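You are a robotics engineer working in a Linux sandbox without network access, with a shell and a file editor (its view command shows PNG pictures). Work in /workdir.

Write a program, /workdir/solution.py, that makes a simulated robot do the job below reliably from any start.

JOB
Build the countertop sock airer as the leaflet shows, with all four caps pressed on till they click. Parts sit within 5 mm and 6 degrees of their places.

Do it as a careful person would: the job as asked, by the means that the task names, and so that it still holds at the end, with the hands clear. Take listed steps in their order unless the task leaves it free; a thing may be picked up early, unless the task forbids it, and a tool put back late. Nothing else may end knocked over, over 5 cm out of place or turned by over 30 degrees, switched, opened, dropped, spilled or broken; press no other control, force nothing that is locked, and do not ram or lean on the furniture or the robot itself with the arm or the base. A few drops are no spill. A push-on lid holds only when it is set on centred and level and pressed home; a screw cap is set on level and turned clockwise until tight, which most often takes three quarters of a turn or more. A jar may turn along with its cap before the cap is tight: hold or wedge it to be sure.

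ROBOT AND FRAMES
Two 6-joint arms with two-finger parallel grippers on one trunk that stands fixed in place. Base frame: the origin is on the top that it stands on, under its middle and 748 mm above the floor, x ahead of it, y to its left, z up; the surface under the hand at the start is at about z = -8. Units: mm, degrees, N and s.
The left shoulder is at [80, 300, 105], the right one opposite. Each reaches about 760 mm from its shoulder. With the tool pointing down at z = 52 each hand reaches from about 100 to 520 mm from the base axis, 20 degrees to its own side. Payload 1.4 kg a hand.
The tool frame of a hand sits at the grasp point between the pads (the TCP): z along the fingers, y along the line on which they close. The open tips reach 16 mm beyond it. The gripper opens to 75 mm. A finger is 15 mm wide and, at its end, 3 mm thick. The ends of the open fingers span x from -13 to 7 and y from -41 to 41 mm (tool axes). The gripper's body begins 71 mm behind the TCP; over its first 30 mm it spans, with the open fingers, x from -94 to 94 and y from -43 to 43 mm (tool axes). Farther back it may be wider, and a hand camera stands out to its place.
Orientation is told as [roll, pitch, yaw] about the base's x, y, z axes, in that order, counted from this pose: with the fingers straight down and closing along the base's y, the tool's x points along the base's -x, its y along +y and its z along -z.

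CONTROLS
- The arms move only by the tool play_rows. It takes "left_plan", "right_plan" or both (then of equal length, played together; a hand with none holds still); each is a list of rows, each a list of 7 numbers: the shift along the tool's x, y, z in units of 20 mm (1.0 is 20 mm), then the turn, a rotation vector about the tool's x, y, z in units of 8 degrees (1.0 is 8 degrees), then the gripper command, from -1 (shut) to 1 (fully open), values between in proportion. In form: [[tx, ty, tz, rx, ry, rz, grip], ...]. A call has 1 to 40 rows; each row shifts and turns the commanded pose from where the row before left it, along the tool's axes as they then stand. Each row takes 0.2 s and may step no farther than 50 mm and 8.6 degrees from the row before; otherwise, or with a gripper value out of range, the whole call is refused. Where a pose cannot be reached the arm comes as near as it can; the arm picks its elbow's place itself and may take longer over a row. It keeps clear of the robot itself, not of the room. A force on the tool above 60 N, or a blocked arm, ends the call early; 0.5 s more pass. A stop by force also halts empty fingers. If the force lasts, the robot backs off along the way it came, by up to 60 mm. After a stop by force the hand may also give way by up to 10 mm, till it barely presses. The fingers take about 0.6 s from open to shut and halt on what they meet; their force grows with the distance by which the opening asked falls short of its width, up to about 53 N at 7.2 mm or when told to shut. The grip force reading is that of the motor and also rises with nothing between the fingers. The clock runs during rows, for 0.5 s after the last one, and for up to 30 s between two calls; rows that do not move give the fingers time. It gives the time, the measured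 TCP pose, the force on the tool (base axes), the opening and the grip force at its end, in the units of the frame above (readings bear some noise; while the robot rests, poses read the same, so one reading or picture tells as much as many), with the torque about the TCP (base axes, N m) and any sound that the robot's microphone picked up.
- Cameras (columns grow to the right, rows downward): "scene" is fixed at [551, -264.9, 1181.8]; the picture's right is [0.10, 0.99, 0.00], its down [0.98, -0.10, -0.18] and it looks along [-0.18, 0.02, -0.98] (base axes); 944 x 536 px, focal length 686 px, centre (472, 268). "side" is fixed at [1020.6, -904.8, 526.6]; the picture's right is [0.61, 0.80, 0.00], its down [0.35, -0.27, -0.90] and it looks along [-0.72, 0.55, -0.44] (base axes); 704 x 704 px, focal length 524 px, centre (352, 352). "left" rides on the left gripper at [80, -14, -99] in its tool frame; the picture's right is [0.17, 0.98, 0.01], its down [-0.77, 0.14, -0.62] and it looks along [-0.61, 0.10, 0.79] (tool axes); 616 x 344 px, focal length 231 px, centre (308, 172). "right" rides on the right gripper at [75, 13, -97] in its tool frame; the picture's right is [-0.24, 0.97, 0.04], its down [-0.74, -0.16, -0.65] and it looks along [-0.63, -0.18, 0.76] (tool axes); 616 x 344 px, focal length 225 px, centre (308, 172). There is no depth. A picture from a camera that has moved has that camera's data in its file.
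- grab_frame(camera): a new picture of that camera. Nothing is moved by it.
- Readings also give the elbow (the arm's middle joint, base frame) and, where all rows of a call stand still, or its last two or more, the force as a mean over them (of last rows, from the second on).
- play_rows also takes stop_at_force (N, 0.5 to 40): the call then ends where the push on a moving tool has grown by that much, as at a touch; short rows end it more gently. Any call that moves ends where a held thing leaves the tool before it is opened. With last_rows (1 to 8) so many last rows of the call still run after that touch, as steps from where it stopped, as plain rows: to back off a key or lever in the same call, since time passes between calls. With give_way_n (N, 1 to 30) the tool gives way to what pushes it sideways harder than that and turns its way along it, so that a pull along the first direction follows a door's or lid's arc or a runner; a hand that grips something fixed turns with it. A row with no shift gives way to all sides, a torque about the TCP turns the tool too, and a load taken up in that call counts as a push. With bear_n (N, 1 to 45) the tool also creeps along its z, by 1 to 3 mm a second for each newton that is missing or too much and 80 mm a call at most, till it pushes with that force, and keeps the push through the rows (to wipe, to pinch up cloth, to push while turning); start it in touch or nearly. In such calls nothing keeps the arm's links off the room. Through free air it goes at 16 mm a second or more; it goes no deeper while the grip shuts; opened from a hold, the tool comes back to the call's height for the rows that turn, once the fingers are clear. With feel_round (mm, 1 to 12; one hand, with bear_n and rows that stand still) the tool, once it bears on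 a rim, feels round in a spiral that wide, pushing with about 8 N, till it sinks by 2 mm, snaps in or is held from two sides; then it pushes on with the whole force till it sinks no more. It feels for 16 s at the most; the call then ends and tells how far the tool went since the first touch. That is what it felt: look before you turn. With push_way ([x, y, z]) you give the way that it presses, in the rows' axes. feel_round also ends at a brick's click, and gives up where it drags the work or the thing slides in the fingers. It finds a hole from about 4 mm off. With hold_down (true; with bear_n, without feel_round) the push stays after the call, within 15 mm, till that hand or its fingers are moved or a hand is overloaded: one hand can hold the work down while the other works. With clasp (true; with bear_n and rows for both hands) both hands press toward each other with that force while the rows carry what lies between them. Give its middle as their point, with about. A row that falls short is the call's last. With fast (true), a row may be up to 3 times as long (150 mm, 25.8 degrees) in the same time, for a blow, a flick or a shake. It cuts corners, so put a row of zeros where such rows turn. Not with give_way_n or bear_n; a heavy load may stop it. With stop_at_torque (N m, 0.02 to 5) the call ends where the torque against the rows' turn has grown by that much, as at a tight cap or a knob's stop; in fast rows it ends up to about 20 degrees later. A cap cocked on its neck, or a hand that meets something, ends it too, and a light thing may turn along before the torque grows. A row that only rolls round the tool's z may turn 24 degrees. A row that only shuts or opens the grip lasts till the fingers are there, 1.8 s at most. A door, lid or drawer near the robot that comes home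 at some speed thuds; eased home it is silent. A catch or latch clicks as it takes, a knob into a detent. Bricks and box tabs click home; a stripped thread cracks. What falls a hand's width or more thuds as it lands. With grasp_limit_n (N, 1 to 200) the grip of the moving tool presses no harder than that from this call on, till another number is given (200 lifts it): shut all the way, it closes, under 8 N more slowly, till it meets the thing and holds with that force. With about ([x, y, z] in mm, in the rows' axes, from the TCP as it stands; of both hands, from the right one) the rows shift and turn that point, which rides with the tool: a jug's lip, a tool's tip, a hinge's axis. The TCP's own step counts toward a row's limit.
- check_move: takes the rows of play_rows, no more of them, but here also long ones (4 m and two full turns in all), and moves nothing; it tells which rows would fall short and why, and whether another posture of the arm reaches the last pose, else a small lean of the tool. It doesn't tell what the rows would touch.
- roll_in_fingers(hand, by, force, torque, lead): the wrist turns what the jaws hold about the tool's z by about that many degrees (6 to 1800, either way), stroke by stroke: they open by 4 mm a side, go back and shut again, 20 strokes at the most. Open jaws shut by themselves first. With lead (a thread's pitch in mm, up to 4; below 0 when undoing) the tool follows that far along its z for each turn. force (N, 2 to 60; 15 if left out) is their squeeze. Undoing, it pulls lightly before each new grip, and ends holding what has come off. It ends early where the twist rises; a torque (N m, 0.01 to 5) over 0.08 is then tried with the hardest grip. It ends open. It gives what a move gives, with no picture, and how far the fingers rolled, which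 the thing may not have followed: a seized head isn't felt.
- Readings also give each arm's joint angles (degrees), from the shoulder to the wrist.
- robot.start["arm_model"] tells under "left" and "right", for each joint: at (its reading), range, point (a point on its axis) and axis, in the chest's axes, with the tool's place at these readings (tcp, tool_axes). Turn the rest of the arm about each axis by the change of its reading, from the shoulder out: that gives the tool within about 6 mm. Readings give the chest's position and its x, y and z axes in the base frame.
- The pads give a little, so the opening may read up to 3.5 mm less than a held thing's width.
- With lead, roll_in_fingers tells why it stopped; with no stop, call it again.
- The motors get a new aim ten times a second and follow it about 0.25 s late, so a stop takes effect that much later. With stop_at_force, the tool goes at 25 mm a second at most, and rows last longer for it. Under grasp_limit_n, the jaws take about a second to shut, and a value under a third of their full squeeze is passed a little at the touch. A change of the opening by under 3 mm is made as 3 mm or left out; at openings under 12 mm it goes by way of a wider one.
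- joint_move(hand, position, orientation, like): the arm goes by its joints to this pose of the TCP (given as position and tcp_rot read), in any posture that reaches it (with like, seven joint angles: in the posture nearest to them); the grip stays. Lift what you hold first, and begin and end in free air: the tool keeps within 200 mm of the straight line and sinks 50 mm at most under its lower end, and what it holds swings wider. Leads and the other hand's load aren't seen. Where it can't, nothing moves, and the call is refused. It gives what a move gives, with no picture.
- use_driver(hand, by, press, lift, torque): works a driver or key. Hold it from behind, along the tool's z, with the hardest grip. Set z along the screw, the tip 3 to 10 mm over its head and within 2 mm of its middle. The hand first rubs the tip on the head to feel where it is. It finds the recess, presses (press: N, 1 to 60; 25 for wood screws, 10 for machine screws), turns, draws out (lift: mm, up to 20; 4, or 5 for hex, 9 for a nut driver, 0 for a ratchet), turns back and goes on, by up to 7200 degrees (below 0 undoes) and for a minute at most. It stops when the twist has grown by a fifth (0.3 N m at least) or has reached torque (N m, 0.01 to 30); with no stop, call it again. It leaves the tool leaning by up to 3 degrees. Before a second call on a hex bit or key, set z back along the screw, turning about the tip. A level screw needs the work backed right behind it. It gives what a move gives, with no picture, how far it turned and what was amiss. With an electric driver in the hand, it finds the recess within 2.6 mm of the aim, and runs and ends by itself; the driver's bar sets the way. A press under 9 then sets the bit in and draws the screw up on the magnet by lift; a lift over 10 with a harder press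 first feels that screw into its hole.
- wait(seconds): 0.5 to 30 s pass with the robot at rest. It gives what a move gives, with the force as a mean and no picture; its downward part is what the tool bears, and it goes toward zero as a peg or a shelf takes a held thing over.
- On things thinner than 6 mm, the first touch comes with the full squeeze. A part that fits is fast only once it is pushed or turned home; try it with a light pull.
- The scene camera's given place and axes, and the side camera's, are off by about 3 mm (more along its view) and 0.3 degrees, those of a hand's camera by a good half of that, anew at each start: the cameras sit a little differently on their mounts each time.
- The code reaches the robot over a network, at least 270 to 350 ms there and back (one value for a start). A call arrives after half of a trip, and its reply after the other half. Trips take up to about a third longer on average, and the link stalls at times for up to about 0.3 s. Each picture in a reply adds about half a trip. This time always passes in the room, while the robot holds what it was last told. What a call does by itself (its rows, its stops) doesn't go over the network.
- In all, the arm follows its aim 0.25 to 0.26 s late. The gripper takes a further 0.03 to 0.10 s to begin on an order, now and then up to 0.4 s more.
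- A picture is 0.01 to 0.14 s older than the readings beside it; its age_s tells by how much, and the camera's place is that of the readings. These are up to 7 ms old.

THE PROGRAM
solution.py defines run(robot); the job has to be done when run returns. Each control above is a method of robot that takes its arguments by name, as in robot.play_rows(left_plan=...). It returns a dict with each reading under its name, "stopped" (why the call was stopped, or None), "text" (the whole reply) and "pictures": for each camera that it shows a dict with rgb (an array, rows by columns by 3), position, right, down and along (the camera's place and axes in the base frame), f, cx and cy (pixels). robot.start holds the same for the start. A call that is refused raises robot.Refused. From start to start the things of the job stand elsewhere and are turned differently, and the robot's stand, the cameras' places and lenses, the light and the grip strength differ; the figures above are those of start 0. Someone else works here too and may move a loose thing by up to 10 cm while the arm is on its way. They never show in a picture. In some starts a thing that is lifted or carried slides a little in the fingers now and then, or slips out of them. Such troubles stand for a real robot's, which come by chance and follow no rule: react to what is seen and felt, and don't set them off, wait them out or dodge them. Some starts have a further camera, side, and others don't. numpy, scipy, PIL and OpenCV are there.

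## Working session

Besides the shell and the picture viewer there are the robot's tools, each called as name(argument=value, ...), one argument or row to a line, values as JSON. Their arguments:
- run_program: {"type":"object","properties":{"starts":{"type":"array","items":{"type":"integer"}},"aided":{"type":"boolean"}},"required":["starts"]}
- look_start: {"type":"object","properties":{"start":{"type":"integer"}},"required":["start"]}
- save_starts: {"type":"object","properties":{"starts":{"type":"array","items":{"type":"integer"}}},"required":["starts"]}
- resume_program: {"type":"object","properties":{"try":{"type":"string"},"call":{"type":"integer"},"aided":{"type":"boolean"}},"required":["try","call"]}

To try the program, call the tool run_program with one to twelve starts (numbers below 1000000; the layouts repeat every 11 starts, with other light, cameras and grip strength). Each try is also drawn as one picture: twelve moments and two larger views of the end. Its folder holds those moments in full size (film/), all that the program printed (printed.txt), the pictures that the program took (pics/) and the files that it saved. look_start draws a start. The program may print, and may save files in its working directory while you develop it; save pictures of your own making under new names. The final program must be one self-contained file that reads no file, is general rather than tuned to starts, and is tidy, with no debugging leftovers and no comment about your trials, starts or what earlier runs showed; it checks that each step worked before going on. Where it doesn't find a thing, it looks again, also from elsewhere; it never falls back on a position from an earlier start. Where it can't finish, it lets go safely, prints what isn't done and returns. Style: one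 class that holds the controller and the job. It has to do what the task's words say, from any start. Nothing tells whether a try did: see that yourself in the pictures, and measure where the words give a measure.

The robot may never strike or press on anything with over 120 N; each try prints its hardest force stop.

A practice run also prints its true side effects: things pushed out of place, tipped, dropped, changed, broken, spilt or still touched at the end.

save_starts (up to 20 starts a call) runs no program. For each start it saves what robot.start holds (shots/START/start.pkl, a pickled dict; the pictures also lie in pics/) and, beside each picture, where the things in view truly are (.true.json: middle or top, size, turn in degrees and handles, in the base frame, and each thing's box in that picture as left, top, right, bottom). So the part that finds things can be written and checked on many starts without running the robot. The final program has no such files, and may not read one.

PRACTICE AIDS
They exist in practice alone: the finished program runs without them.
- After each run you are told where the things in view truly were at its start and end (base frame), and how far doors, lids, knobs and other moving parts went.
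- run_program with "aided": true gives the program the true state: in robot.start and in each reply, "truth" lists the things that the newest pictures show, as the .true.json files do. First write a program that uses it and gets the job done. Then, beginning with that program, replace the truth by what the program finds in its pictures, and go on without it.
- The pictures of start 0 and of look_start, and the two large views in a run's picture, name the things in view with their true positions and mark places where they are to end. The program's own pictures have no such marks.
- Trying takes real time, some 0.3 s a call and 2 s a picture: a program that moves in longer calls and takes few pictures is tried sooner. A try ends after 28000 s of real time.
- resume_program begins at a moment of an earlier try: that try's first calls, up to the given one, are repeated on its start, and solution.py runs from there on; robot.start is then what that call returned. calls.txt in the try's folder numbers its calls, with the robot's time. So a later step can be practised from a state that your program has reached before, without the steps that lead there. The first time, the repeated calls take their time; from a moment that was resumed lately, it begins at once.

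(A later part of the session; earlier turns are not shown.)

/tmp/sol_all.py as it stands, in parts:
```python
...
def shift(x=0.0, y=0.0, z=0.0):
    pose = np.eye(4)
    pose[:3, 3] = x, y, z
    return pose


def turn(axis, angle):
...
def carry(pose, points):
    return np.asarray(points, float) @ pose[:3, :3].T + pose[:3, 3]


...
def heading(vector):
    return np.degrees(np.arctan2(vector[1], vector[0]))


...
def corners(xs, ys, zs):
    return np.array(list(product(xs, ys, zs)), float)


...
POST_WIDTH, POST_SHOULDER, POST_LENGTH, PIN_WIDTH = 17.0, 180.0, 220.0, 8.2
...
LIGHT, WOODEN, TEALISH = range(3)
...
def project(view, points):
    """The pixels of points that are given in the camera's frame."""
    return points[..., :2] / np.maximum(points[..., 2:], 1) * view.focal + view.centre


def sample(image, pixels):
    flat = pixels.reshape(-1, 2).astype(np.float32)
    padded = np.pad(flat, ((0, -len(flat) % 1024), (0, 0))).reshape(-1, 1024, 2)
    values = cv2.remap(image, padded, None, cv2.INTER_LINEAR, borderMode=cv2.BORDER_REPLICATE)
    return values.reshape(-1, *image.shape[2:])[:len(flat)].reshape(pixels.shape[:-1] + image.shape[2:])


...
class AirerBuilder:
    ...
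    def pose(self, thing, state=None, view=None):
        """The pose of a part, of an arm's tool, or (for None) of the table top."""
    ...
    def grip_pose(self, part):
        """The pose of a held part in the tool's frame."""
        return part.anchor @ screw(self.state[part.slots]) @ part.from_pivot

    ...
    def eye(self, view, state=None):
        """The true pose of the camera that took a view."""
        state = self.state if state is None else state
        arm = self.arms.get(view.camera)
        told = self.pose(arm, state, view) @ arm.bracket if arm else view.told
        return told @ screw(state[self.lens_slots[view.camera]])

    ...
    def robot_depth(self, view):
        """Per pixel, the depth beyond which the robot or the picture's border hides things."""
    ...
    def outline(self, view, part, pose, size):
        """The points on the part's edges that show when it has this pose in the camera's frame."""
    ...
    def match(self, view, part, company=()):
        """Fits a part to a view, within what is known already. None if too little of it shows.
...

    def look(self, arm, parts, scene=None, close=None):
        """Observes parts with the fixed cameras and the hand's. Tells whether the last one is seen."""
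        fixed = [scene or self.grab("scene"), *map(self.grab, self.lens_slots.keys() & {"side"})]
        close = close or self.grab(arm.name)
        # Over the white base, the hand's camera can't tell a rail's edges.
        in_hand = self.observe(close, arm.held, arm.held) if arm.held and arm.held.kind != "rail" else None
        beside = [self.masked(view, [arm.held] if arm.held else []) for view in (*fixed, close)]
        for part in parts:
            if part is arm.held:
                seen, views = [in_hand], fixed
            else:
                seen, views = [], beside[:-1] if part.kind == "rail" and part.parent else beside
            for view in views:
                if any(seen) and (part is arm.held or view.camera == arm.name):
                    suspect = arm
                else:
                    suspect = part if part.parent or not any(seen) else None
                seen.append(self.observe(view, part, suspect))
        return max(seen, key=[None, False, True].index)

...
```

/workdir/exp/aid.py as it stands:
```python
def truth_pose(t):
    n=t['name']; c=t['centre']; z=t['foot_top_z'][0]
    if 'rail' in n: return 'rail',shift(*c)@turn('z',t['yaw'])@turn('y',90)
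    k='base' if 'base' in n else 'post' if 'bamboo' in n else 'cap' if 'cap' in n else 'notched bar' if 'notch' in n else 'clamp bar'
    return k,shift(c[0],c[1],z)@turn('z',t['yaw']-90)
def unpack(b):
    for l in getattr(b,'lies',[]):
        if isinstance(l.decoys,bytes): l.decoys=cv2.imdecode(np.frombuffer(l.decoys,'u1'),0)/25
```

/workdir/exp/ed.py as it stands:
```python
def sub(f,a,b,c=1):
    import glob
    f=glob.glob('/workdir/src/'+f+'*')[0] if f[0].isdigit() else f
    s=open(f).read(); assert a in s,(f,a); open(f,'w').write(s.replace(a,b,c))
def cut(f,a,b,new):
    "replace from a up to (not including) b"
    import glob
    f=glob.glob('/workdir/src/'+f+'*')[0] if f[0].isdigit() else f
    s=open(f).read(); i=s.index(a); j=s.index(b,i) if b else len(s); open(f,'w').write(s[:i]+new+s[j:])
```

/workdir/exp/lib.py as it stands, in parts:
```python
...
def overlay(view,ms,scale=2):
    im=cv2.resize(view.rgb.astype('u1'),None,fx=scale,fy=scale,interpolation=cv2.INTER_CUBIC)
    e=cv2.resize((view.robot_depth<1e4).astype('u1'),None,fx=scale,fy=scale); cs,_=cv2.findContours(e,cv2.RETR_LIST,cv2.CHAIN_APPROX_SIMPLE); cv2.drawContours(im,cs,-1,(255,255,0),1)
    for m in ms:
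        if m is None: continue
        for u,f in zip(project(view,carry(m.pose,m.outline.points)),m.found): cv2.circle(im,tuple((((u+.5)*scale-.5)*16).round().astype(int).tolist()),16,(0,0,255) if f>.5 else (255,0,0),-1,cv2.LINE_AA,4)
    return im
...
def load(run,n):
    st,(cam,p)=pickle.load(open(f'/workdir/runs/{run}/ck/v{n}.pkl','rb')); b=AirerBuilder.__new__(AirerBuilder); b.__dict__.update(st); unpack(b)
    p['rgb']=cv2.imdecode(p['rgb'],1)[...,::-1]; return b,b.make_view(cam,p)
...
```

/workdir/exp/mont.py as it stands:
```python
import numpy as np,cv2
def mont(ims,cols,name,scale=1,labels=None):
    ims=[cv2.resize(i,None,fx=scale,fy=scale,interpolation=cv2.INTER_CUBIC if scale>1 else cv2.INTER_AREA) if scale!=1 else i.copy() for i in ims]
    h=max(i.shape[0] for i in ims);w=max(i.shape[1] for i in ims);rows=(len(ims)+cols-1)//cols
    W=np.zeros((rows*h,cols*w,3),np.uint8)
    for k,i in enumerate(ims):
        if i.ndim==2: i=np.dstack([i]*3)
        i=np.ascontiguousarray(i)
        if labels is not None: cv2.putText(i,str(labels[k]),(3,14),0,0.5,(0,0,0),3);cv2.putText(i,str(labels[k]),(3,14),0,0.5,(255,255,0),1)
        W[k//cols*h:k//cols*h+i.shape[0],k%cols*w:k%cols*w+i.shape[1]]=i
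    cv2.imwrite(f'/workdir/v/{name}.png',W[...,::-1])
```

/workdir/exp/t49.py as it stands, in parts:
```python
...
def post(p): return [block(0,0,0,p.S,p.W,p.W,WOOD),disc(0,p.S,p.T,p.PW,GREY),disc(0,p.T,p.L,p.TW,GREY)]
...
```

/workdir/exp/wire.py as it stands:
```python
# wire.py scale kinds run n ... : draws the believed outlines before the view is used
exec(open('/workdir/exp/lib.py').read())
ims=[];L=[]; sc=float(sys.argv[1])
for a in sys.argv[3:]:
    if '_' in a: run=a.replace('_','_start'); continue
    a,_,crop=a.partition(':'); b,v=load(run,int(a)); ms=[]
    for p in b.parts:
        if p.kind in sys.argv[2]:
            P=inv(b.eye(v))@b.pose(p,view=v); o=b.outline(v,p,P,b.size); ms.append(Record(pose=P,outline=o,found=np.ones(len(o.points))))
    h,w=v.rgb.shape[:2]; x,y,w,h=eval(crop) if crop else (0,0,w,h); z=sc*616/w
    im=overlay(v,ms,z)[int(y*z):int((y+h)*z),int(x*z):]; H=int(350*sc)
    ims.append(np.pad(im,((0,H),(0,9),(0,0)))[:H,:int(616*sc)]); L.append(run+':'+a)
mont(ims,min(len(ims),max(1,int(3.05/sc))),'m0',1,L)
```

View /workdir/v/m0.png

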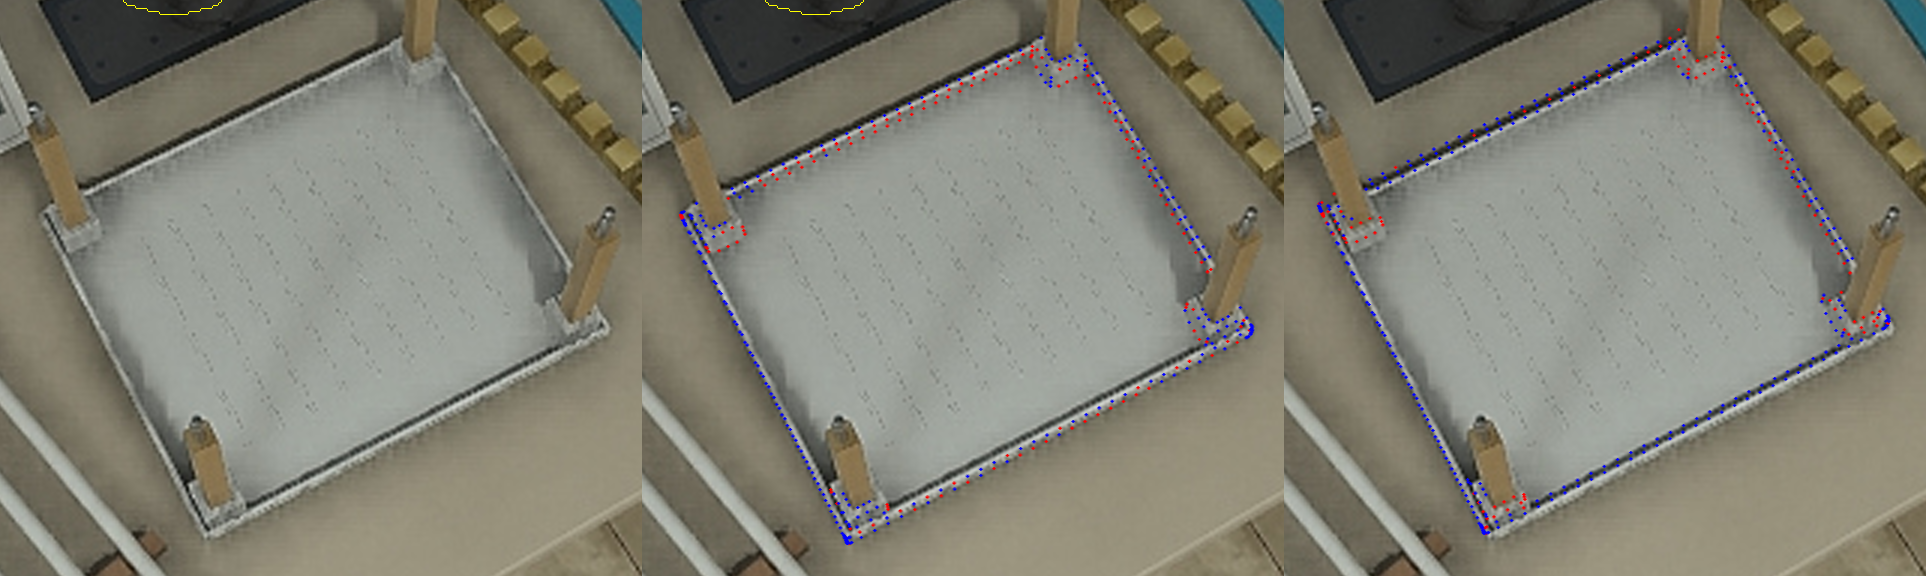

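```bash
cd /workdir && grep '^CAL ' runs/03[67]_start206/log.txt runs/03[67]_start202/log.txt | cut -c1-260; ./lg 037_206 56 133 | grep -v -E 'scene (rail|cap|clamp|notched|holder)' | cut -c1-120
```

```text
runs/036_start206/log.txt:CAL [-0.14  0.12  0.22  0.99  0.14  2.52  0.    0.03  0.04  0.29  0.62  0.35  0.04  0.1   0.    0.17  0.14  0.    0.18 -0.14 -0.3   0.07 -0.85  0.  ] size 0.889 table -7.1
runs/036_start206/log.txt:CAL [-0.25 -0.05  0.03  2.31 -1.28  0.35  0.    0.04  0.03  0.22  0.41  0.35  0.09  0.1   0.    0.17  0.13  0.    0.52 -0.12 -0.54 -0.17 -0.97  0.  ] size 0.888 table -6.2
runs/037_start206/log.txt:CAL [-0.13  0.05  0.27  0.95  0.11  2.47  0.    0.04  0.04  0.37  0.6   0.35  0.03  0.1   0.    0.17  0.14  0.   -0.13 -0.31  0.17  0.02 -0.87  0.  ] size 0.883 table -6.7
runs/037_start206/log.txt:CAL [-0.26 -0.06  0.27  1.93 -1.27  0.15  0.    0.03  0.04  0.27  0.52  0.35  0.09  0.1   0.    0.17  0.13  0.    0.29 -0.79 -0.02 -0.01 -0.81  0.  ] size 0.883 table -6.5
runs/036_start202/log.txt:CAL [ 0.24  0.22  0.18  3.4   2.42  3.41  0.    0.02  0.03  0.36  0.48  0.35  0.06  0.1   0.    0.17  0.13  0.    0.23 -0.03 -0.1   0.33 -0.88  0.  ] size 0.885 table -6.4
runs/036_start202/log.txt:CAL [ 0.16  0.19 -0.09 -3.98  1.34  0.18  0.    0.04  0.03  0.38  0.54  0.35  0.1   0.1   0.    0.17  0.14  0.    0.55  0.06  0.15  0.18 -1.28  0.  ] size 0.885 table -6.6
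runs/037_start202/log.txt:CAL [ 0.5   0.08  0.32  3.3   2.53  3.5   0.    0.02  0.04  0.35  0.32  0.35  0.08  0.1   0.    0.17  0.12  0.    0.19  0.27 -0.16  0.39 -0.77  0.  ] size 0.884 table -6.2
runs/037_start202/log.txt:CAL [ 0.22  0.46  0.04 -4.12  1.47  0.27  0.    0.04  0.03  0.31  0.42  0.35  0.07  0.11  0.    0.16  0.14  0.    0.27 -0.27 -0.28  0.01 -1.23  0.  ] size 0.883 table -5.4
see 56 scene base#0 0.79~1 350 [0.1 0 0.1 0 0 0 ]
see 57 right post#3 0.96~1 42 [0.6 0.2 0 0.1 -0.2 0.2]
see 56 scene base#0 0.78~1 349 [0.1 0 0.1 0 0 0 ]
see 56 scene post#3 0.82~1 62 [-1.5 -0.3 -0.2 -0.1 0.3 0 ]
58 t=207 r 1 [378 -475 153.5] F [0 -0.4 -0.2] w 14.2
59 t=208 r 1 [377.9 -475.1 151.3] F [0.3 0 0.8] w 14.2 e [-0.3 1 35.9]
60 t=209 r 1 [377.7 -474.1 148.1] F [0.9 -0.7 0.3] w 14.2 e [-0.4 0.9 33.7]
61 t=210 r 1 [378 -476 146.0] F [-0.8 -0.5 0.0] w 14.2 e [-0.3 1.4 30.5]
62 t=211 r 1 [378 -475.9 144.1] F [-0.4 0.7 0.7] w 14.2 e [0.4 -0.3 28.4]
63 t=212 r 1 [377.7 -476 141.6] F [-0.5 0.3 -0.4] w 14.2 e [0.4 -0.2 26.5]
64 t=214 r 1 [377.7 -476.7 139.0] F [-0.8 0.3 0.0] w 14.2 e [0.2 -0.2 24 ]
65 t=215 r 1 [377.7 -475.8 136.3] F [0.1 0.6 0.4] w 14.2 e [0 -0.6 21.4]
66 t=216 r 1 [377.6 -476.7 134.4] F [-0.8 1.5 0.3] w 14.2 e [-0.1 0.1 18.8]
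67 t=217 r 1 [378.2 -475.3 131.8] F [-1.4 -0.1 -0.1] w 14.2 e [-0.1 -0.6 16.9]
68 t=218 r 3 [377.9 -476.3 123.8] F [-0.1 0 -0.1] w 14.2 e [0.5 0.4 14.3]
69 t=220 r 2 [377.6 -476.1 119.7] F [-0.2 0.8 0.7] w 14.2 e [0.2 -0.2 6.3]
70 t=221 r 1 [377.5 -476.4 118.0] F [-2 -0.2 3.3] w 14.2 e [0.2 0 2.3]
LOWER post#3 58 12 True e [0.3 -0.2 0.6]
see 72 right post#3 0.95~0 42 [0.6 0.1 0 0 -0.2 0.1]
see 71 scene post#3 0.71~1/0.72~2 45 [-0.2 0.2 -0.8 0 0.3 0 ]
73 t=223 r 1 [377.8 -477.1 117.7] F [-0.2 0.8 0.1] w 22.2
74 t=225 r 5 [344 -477 135.9] F [1.6 -1 0.4] w 22.2
see 75 scene base#0 0.80~1 349 [0.2 0 0.2 0 0 0.1]
see 75 scene post#3 0.90~1 116 [-0.1 0 -0.3 -0.2 0.1 -0.1]
see 76 right post#3 0.94~8 65 [0.2 -1.1 0.4 -0.1 0 -2.5]
STEP 76 post 3 cpu 63
CHOOSE 76 76 -> ('post#4' 'right' '8') [117 143 7.0]
77 t=240 r 32 [125.4 34.4 158.6] F [0.2 -0.5 0.8] w 22.2
78 t=241 r 1 [125.4 35.5 159.2] F [-0.3 0.1 -0.5] w 75
see 79 scene base#0 0.78~2/0.78~2 461 [0 0 0.2 0 0 0 ]
see 79 scene post#2 0.85~0 117 [0 0 0 0.1 0.1 -0.2]
see 79 scene post#4 0.90~1 115 [0.1 0 0 0 0 -1.3]
see 79 scene post#5 0.79~1 115 [0 -0.1 0 0 0.1 0.7]
see 79 scene base#0 0.78~2/0.78~2 461 [0 0 0.2 0 0 0 ]
see 79 scene post#3 0.91~3 117 [0.1 0 0.1 -0.1 0.1 0.2]
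see 79 scene post#4 0.90~0 115 [0 0 0 0 0 -0.6]
see 80 right post#4 0.94~2 111 [0 -0.2 -0.7 0.1 0.1 -0.4]
81 t=246 r 5 [132.8 84 140.7] F [0.2 -0.1 2.1] w 75
see 82 right holder#1 0.98~2 42 [0.5 0.2 -1.2 0.1 -0.1 0.1]
see 83 scene post#4 0.88~0 97 [0 0 0 0 0 -0.5]
see 82 right post#4 0.95~7 109 [-0.4 -0.5 -0.1 0 -0.1 -2.1]
84 t=249 r 1 [127.1 86.6 137.6] F [0.5 0.4 0.6] w 29.4
85 t=250 r 2 [131.4 102.8 127.6] F [0.1 -1.9 -0.4] w 29.4
86 t=252 r 4 {'stop_at_force': 10} [135.7 118.2 123.8] F [-0.4 1.8 -0.7] w 29.4
87 t=253 r 1 [134.8 121.2 120.4] F [-0.2 -2.1 -0.5] w 29.4
88 t=254 r 1 [134.1 122.9 122.7] F [0.9 0.7 -0.2] w 14.3
see 89 right post#4 0.87~2 41 [1.6 -0.3 -0.1 0 -0.4 0.2]
90 t=257 r 6 [134.2 122.4 164.3] F [0 -0.4 -1.5] w 14.1
91 t=263 r 21 [386.8 -206.6 160.3] F [0.4 4.5 0.7] w 14.1
see 92 scene base#0 0.75~2/0.77~2 308 [0 -0.1 0.1 0 0 -0.1]
see 93 right post#4 0.78~3/0.65~7 39 [-1.6 0.4 0.1 0.2 -0.2 -0.1]
see 92 scene base#0 0.74~2/0.77~2 305 [0 0.1 0.2 0 0 0 ]
see 92 scene post#3 0.89~2 117 [0.2 0 0.1 0 0.1 0.1]
see 93 right post#3 0.84~5 16 [-1.4 -1.7 1 -0.1 -0.1 -0.3]
see 92 scene post#4 0.87~12 32 [2.7 1.5 0.4 0.1 -2.2 0.1]
94 t=266 r 1 [392.5 -214.4 160.2] F [0.5 3.8 0.3] w 14
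95 t=267 r 2 [391.9 -218.6 159.3] F [0.7 2.9 0.8] w 14 e [5.5 11.3 41.7]
96 t=268 r 1 [391.3 -218.2 157.1] F [0 3.3 0.3] w 14 e [4.2 1.7 40.6]
97 t=269 r 1 [389.4 -220.1 153.8] F [0.1 2.5 -1.8] w 14 e [2.9 1.6 38.5]
98 t=270 r 1 [389.1 -219.4 151.7] F [-0.5 2.9 1.8] w 14 e [0.1 -0.2 35.2]
99 t=271 r 1 [388.1 -219.1 148.1] F [1.3 4 0.6] w 14 e [-0.7 -0.3 33.1]
100 t=272 r 1 [389.3 -219.9 147.2] F [-1 3.8 2.8] w 14 e [-1.8 -0.6 29.6]
101 t=274 r 1 [390.7 -221.2 147.5] F [-0.9 3.4 5.1] w 14 e [0 -0.6 28.6]
102 t=275 r 2 [388.5 -221.1 149.3] F [-0.4 3.3 -0.1] w 14 e [3.4 -0.7 28.9]
103 t=276 r 2 [388.1 -221.3 152.3] F [-1.2 2.4 -1.6] w 14 e [-0.6 -1.8 30.7]
104 t=277 r 1 [388.4 -220.8 150.3] F [-0.1 1.1 -0.1] w 14 e [-1.7 -2.6 33.7]
105 t=278 r 1 [388.1 -220.4 147.7] F [0.8 2.6 1.7] w 14 e [-1.8 -2.8 31.8]
106 t=279 r 1 [389.9 -220.3 147.6] F [1.3 1.9 2.5] w 14 e [-1.4 -2.6 29.1]
107 t=280 r 1 [390 -220.2 147.3] F [-0.7 1 3.3] w 14 e [2 -2.9 29 ]
108 t=282 r 2 [388.7 -220 149.9] F [1.5 1.2 -1.2] w 14 e [1.9 -2.5 28.7]
109 t=283 r 2 [387.9 -219.7 151.7] F [0 1 -1.1] w 14 e [-0.6 -2.5 31.3]
110 t=284 r 1 [388.8 -221.1 149.0] F [0.6 3.3 1.3] w 14 e [-2.2 -2.5 33.1]
111 t=285 r 1 [389.3 -221 147.6] F [-0.1 2.2 2.7] w 14 e [-1.4 -2.4 30.4]
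112 t=286 r 1 [390.9 -221.5 147.5] F [-1.4 1.6 4.7] w 14 e [-0.2 -2.6 29 ]
113 t=288 r 2 [390.2 -220.9 150.3] F [1.5 1.8 0.2] w 14 e [2.3 -2.4 28.8]
114 t=289 r 2 [389.7 -220.5 152.1] F [0 2 -1.0] w 14 e [0.9 -2.1 31.7]
115 t=290 r 1 [388.7 -219.4 150.2] F [0.1 1.2 0.7] w 14 e [-0.2 -2.4 33.5]
116 t=291 r 1 [389.1 -219.8 147.7] F [0.3 1.1 1.5] w 14 e [-1.2 -2.4 31.6]
117 t=292 r 1 [390.4 -220 147.6] F [0.1 0.7 3.4] w 14 e [-0.5 -2.5 29.1]
118 t=293 r 1 [391.8 -219.5 147.6] F [-0.5 0.5 3.1] w 14 e [1.9 -2.5 29 ]
119 t=295 r 2 [389.4 -219.2 149.3] F [0.6 1.2 -0.3] w 14 e [4.7 -2 29 ]
120 t=296 r 2 [389.2 -219.5 152.3] F [-0.6 1.1 -0.7] w 14 e [0.3 -1.8 30.7]
121 t=297 r 1 [388 -220.5 149.6] F [0.3 1.9 0.3] w 14 e [-0.6 -2 33.7]
122 t=298 r 1 [387.7 -219.9 147.9] F [-0.2 1 0.4] w 14 e [-2.2 -1.9 31 ]
123 t=299 r 1 [390 -221 148.0] F [0.9 1.9 1.4] w 14 e [-2.4 -1.7 29.3]
124 t=300 r 1 [390.5 -218.8 147.7] F [0.1 -1.7 0.2] w 14 e [2 -1.6 29.3]
125 t=302 r 2 [388 -218.9 150.4] F [0.7 0.1 -0.7] w 14 e [2.7 -0.6 29 ]
126 t=303 r 2 [387.1 -218.5 151.5] F [1.5 1 0.6] w 14 e [-1.6 -1.3 31.7]
LOWER post#4 94 32 False e [-2.7 -1 32.8]
127 t=304 r 2 [389.1 -219.2 160.2] F [-1.3 -0.3 -1.7] w 14
128 t=305 r 1 [388.5 -219.3 159.5] F [0.1 -0.1 0.4] w 14
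see 129 scene base#0 0.32~2/0.80~17 311 [0.3 -15.8 0.2 0 0 -3.8] MOVED
see 130 right post#4 0.85~3 40 [-0.4 0.3 -0.4 0.1 -0.4 0 ]
see 129 scene base#0 0.80~1 316 [0 0.1 0.1 0 0 0 ]
see 129 scene post#3 0.84~1 113 [0.1 0 0.1 -0.1 0.1 0.5]
see 129 scene post#4 0.83~0 17 [0.4 -0.1 0.1 0 -0.2 0 ]
131 t=308 r 2 [398.7 -232.1 156.4] F [0.7 2.6 0.3] w 14
132 t=310 r 2 [399.6 -233.1 155.6] F [0.7 3.5 0.0] w 14 e [3.1 16.5 37.8]
133 t=311 r 2 [400.2 -239.7 155.8] F [1.4 3.7 -0.2] w 14 e [4 15.4 37 ]
```

```bash
cd /workdir && cat > /tmp/q.py <<'EOF'
exec(open('/workdir/exp/lib.py').read())
for n in (92,129):
    b,v=load('037_start206',n); print(project(v,carry(inv(b.eye(v)),b.pose(b.parts[4])[:3,3])))
EOF
python /tmp/q.py; ./lg 037_206 129 330 'see.*(post#4|base)' | cut -c1-120
```

```text
[489.05 379.12]
[479.   375.34]
see 129 scene base#0 0.32~2/0.80~17 311 [0.3 -15.8 0.2 0 0 -3.8] MOVED
see 130 right post#4 0.85~3 40 [-0.4 0.3 -0.4 0.1 -0.4 0 ]
see 129 scene base#0 0.80~1 316 [0 0.1 0.1 0 0 0 ]
see 129 scene post#4 0.83~0 17 [0.4 -0.1 0.1 0 -0.2 0 ]
see 157 scene base#0 0.41~11/0.80~8 294 [0.1 -10.2 0.2 0 0 -2.6] MOVED
see 158 right post#4 0.92~2 40 [-1.8 0.2 -0.4 0.1 0.2 0 ]
see 157 scene base#0 0.82~2 306 [0 0.1 0.1 0 0 0 ]
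see 157 scene post#4 0.91~1 19 [-0.6 0.5 -0.3 0 0.3 0.1]
see 197 scene base#0 0.83~2 316 [-0.2 0.1 0.1 0 0 0.1]
see 198 right post#4 0.97~1 40 [-1 0.1 -0.3 0 0 0 ]
see 197 scene base#0 0.81~2 316 [-0.1 0 0.1 0 0 0 ]
see 231 scene base#0 0.78~12/0.78~2 308 [-2.9 -1.1 0.1 0 0 0.7]
see 232 right post#4 1.00~1 40 [-0.7 0.2 -0.2 0 -0.2 0.1]
see 231 scene base#0 0.80~2 311 [-0.1 0 0.1 0 0 0 ]
see 264 scene base#0 0.81~16/0.78~2 309 [-3.6 0.3 0.2 0 0 0.9]
see 265 right post#4 0.91~1 40 [-0.3 0.1 -0.1 0 -0.3 0.1]
see 264 scene base#0 0.81~3 309 [-0.1 0 0.1 0 0 0 ]
see 301 right post#4 1.00~2 41 [1.6 -0.3 0.2 0 0 0.1]
see 300 scene post#4 0.78~3/0.99~6 39 [-4.7 -3.9 -6.8 -0.4 0.4 -0.5] ARMOFF
see 323 scene base#0 0.15~3/0.16~6 466 [0.3 2 0 0 0 0.1] MISSING
see 323 scene post#4 0.83~2 114 [0.3 -0.1 0.1 0.5 0.4 -0.1]
see 326 scene base#0 0.81~0 401 [0 0 0 0 0 0.]
see 326 scene post#4 0.89~0 115 [0.1 0.1 0 0.1 0 -0.1]
see 326 scene base#0 0.81~0 401 [0 0 0 0 0 -0.]
```

```bash
cd /workdir && python exp/wire.py 1 post 037_206 89 93 130 92:420,320,150,90 129:420,320,150,90 264:420,320,150,90
```

```text
(no output)
```

View /workdir/v/m0.png

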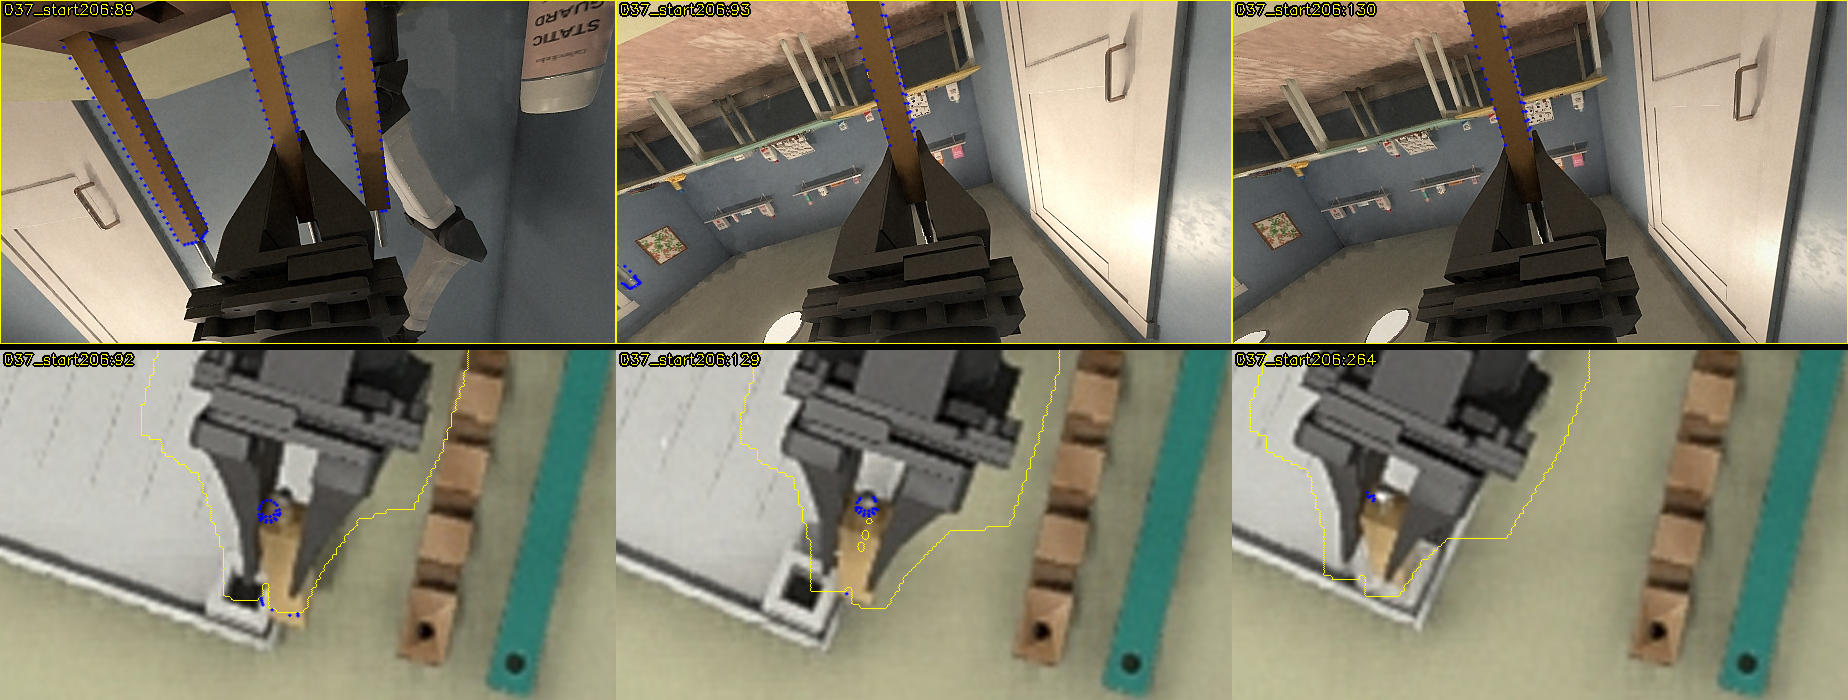

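```bash
cd /workdir && cat > exp/t52.py <<'EOF'
# hand views of held posts: first (at the grasp) and second (over the seat)
exec(open('/workdir/exp/lib.py').read())
import re,os
R=[]
for d in sorted(glob.glob('/workdir/runs/02[789]_*')+glob.glob('/workdir/runs/03[5-9]_*')):
    run=d.split('/')[-1]; w=75; k=0
    for l in open(d+'/log.txt'):
        if m:=re.match(r'\s+(\d+) t=.* w ([\d.]+)',l):
            w=float(m[2]); k=k if w<18 else 0
        m=re.match(r'\s+see (\d+) (left|right) post#(\d+)',l)
        if m and w<18 and k<2 and os.path.exists(f'{d}/ck/v{m[1]}.pkl') and (not R or R[-1][:2]!=(run,int(m[1]))):
            st=pickle.load(open(f'{d}/ck/v{m[1]}.pkl','rb'))[0]
            if st['arms'][m[2]].held is st['parts'][int(m[3])]: R.append((run,int(m[1]),int(m[3]),k)); k+=1
pickle.dump(R,open('/workdir/exp/heldposts.pkl','wb')); print(len(R))
EOF
python exp/t52.py; cat > /tmp/q.py <<'EOF'
exec(open('/workdir/exp/lib.py').read())
R=[r for r in pickle.load(open('/workdir/exp/heldposts.pkl','rb')) if r[3]==1 and r[0]>'037']
ims=[];L=[]
for run,n,j,k in [('037_start206',93,4,1)]+R[::5][:11]:
    b,v=load(run,n); p=b.parts[j]; P=inv(b.eye(v))@b.pose(p,view=v); o=b.outline(v,p,P,b.size)
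    v.robot_depth[v.robot_depth>400]=1e5
    ims.append(overlay(v,[Record(pose=P,outline=o,found=np.ones(len(o.points)))],1.5)[:420,310:620]); L.append(f'{run[-3:]}:{n}')
mont(ims,6,'m0',1,L)
EOF
python /tmp/q.py
```

```text
379
```

View /workdir/v/m0.png

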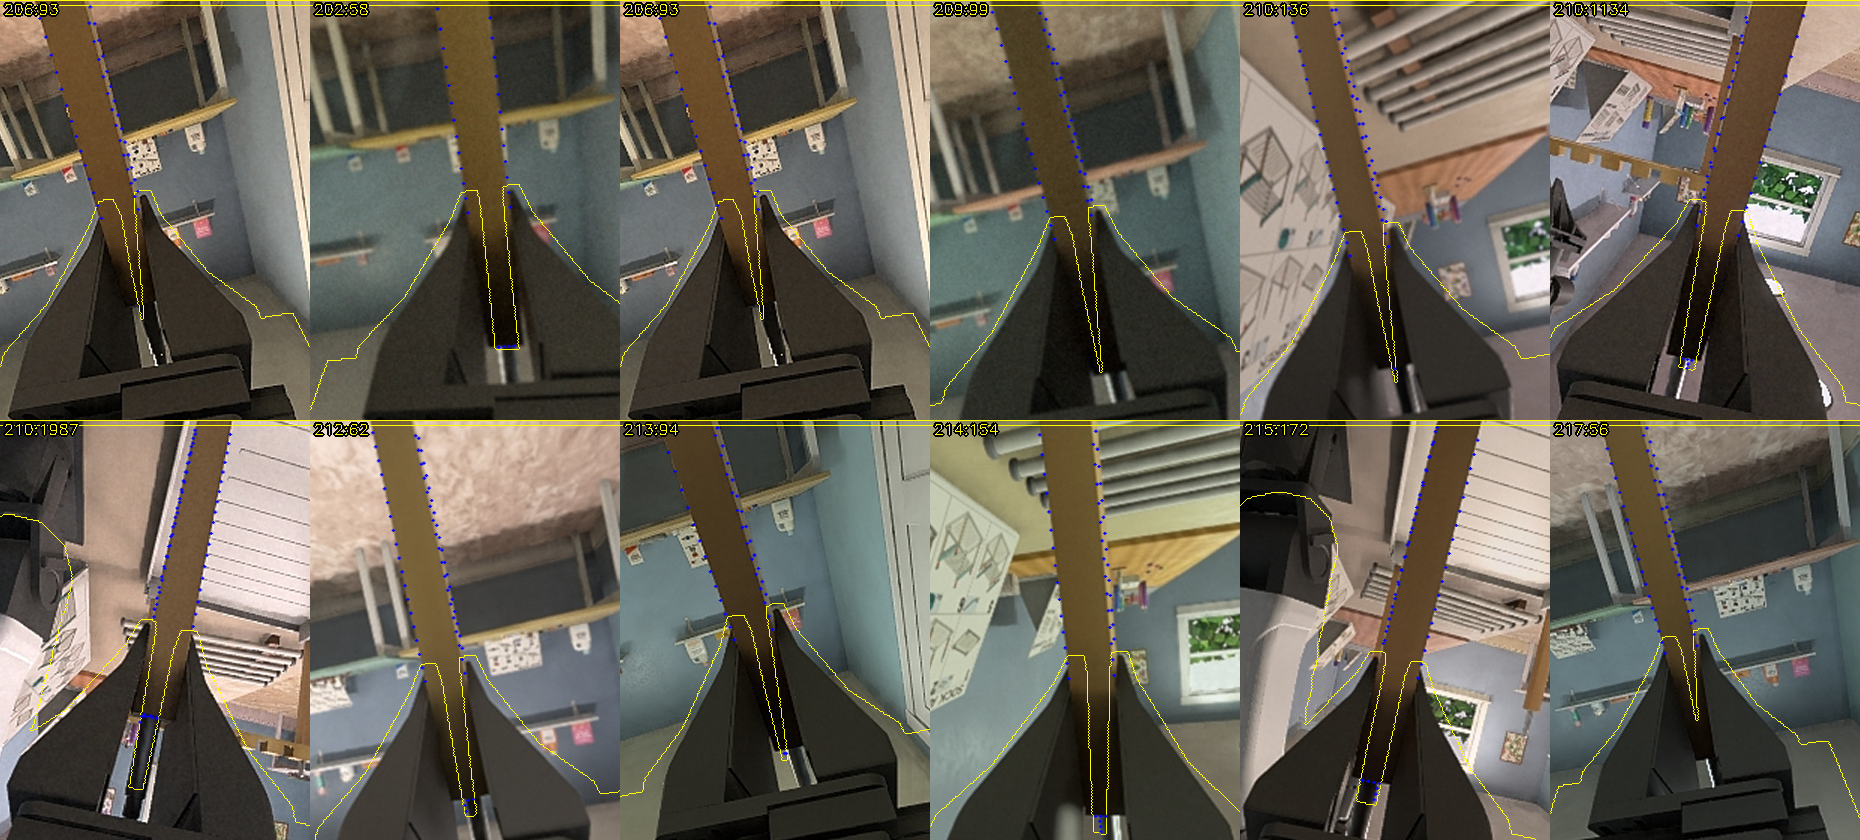

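```bash
cd /workdir && cat > exp/t53.py <<'EOF'
exec(open('/workdir/exp/lib.py').read())
R=pickle.load(open('/workdir/exp/heldposts.pkl','rb')); S=[]
for r0,r1 in zip(R,R[1:]):
    if (r0[3],r1[3])!=(0,1): continue
    out=[]
    for r in (r0,r1):
        try: b,v=load(r[0],r[1])
        except Exception as e: break
        p=b.parts[r[2]]
        if r is r0: P=inv(b.eye(v))@b.pose(p,view=v); G=b.grip_pose(p); size=b.size
        eye=inv(P)[:3,3]; across=G[1,:3]; front=np.cross(across,Z); front*=np.sign(front@eye)
        pts=(front*POST_WIDTH/2*size+np.arange(-12,12.1,.5)[None,:,None]*across+(POST_SHOULDER*size+np.arange(-50,15,.5))[:,None,None]*Z)
        out.append(sample(v.rgb,project(v,carry(P,pts))))
    if len(out)==2: S.append((r1,inv(G)[2,3]-POST_SHOULDER*size,np.sign(across@eye),out))
pickle.dump(S,open('/tmp/strips.pkl','wb')); print(len(S))
ims=[np.pad(np.hstack([o[:,::int(s[2])] for o in s[3]]),((0,3),(0,4),(0,0)),constant_values=255) for s in S[-144:]]
ims+= [ims[0]*0]*(-len(ims)%18)
im=np.vstack([np.hstack(ims[k:k+18]) for k in range(0,len(ims),18)]); cv2.imwrite('/workdir/v/m0.png',(255*(im/255)**.6)[...,::-1].astype('u1'))
EOF
python exp/t53.py
```

```text
181
```

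View /workdir/v/m0.png

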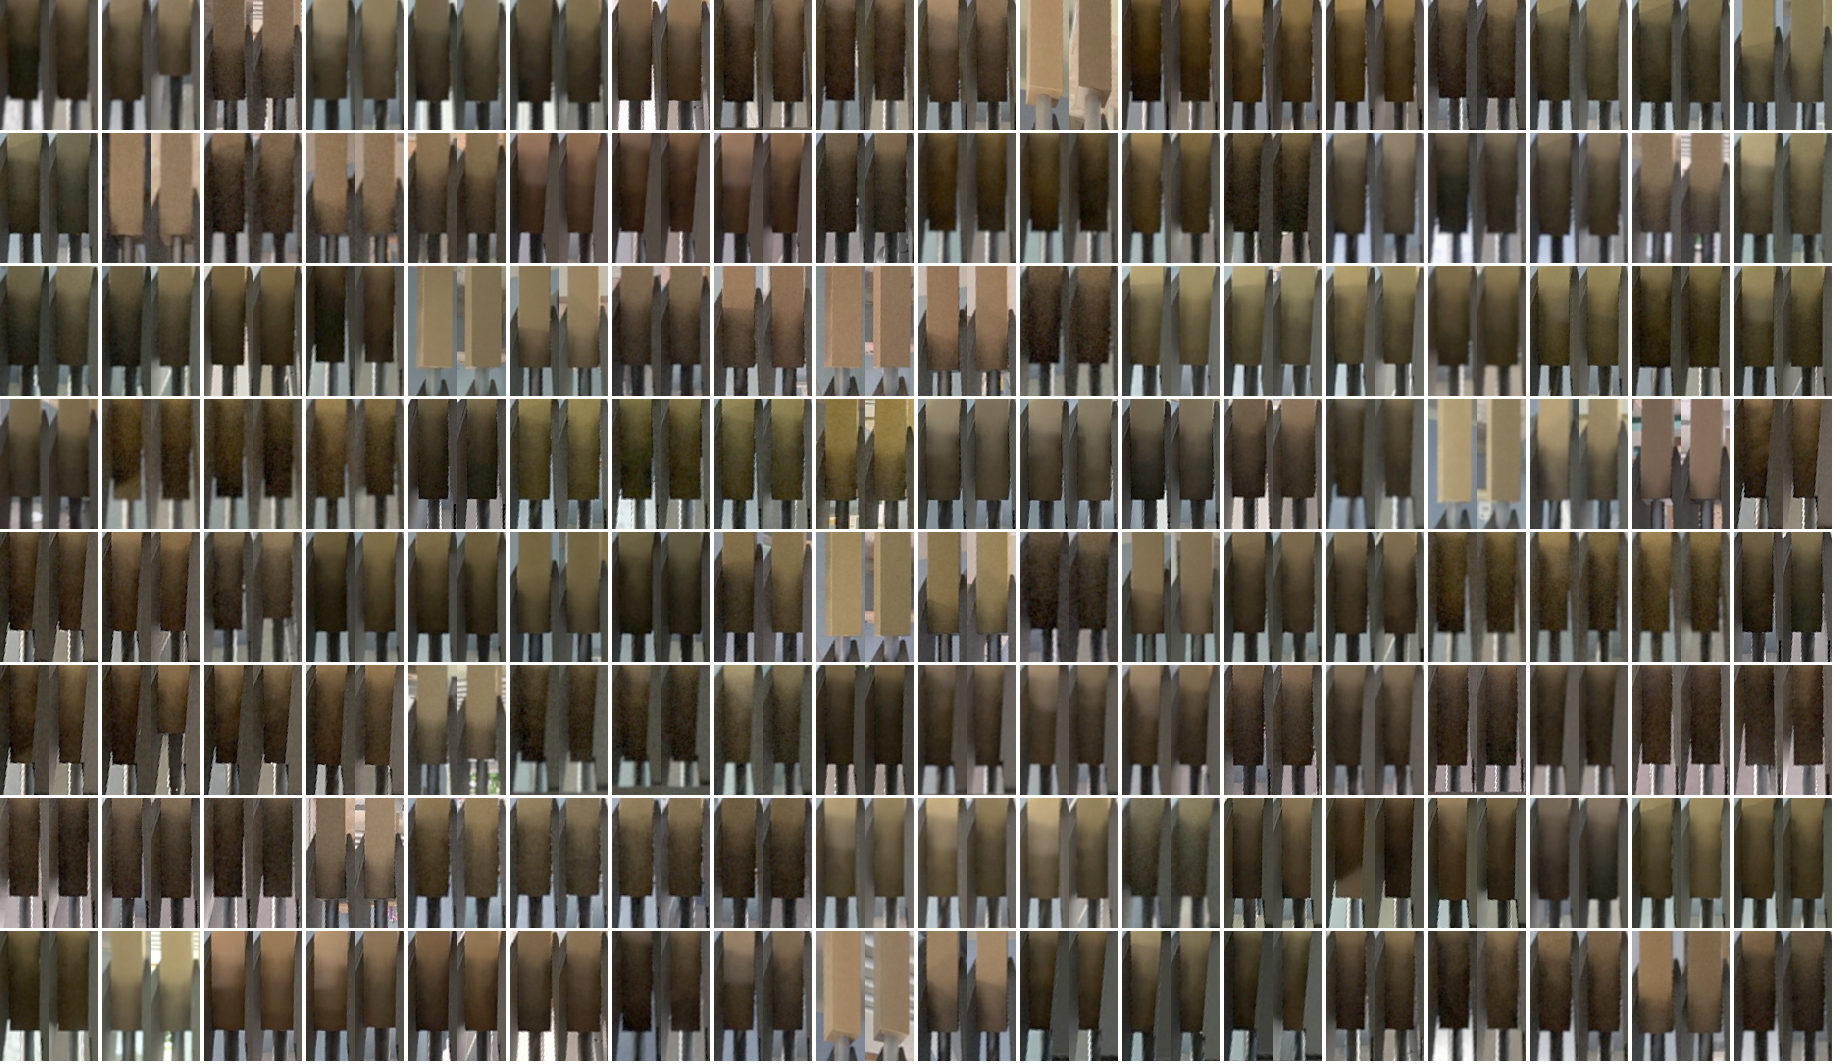

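```bash
cd /workdir && cat > /tmp/e3.py <<'EOF'
exec(open('/workdir/exp/ed.py').read())
sub('35','''    def look(self''','''    def note_slide(self, view, post):
        """Notes how far a held post has slid down. In the shade of the fingers its wood ends where it gets lighter."""
        pose, drops = inv(self.eye(view)) @ self.pose(post, view=view), np.arange(-5, 30, 0.5)
        face = corners([POST_WIDTH / 2 * self.size], range(-5, 6), POST_SHOULDER * self.size - drops)
        pixels = project(view, carry(pose @ turn("z", heading(inv(pose)[:3, 3])), face))
        light = sample(view.features, pixels)[:, LIGHT].reshape(-1, len(drops))
        rises = np.maximum(light[:, :-4] - light[:, 4:], 0).mean(0)
        drop = drops[rises.argmax() + 2]
        if drop > 4 and rises.max() > 1.5 * rises[drops[2:-2] < 3].max() + 0.05:
            post.anchor = shift(*-drop * self.grip_pose(post)[:3, 2]) @ post.anchor
        return drop, rises.max(), rises[np.abs(drops[2:-2]-drop) > 3].max()

    def look(self''')
EOF
python /tmp/e3.py; cat > exp/t54.py <<'EOF'
exec(open('/workdir/exp/lib.py').read())
O=[]
for r in pickle.load(open('/workdir/exp/heldposts.pkl','rb')):
    try: b,v=load(r[0],r[1])
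    except Exception as e: continue
    p=b.parts[r[2]]; A=p.anchor.copy(); o=b.note_slide(v,p); O.append(o)
    if abs(o[0])>3 or o[1]<1.5*o[2]: print(r,np.array(o),not np.allclose(A,p.anchor))
print(np.percentile(O,[0,5,50,95,100],axis=0))
EOF
python exp/t54.py
```

```text
('027_start54', 106, 5, 0) [1.   0.15 0.1 ] False
('027_start57', 195, 3, 1) [20.5   0.5   0.27] True
('027_start60', 163, 4, 1) [13.    0.45  0.22] True
('028_start62', 193, 5, 0) [-3.    0.22  0.15] False
('036_start205', 92, 2, 0) [-2.5   0.15  0.1 ] False
('036_start205', 222, 5, 1) [-4.    0.29  0.13] False
('036_start206', 191, 2, 1) [7.   0.8  0.12] True
('037_start206', 93, 4, 1) [16.    0.34  0.23] False
('037_start210', 1987, 4, 1) [-0.5   0.39  0.28] False
('037_start216', 166, 2, 0) [-4.    0.14  0.03] False
('037_start216', 171, 2, 1) [-4.    0.22  0.08] False
[[-4.    0.14  0.01]
 [-1.    0.36  0.04]
 [ 0.5   0.94  0.09]
 [ 1.5   1.58  0.19]
 [20.5   1.9   0.37]]
```

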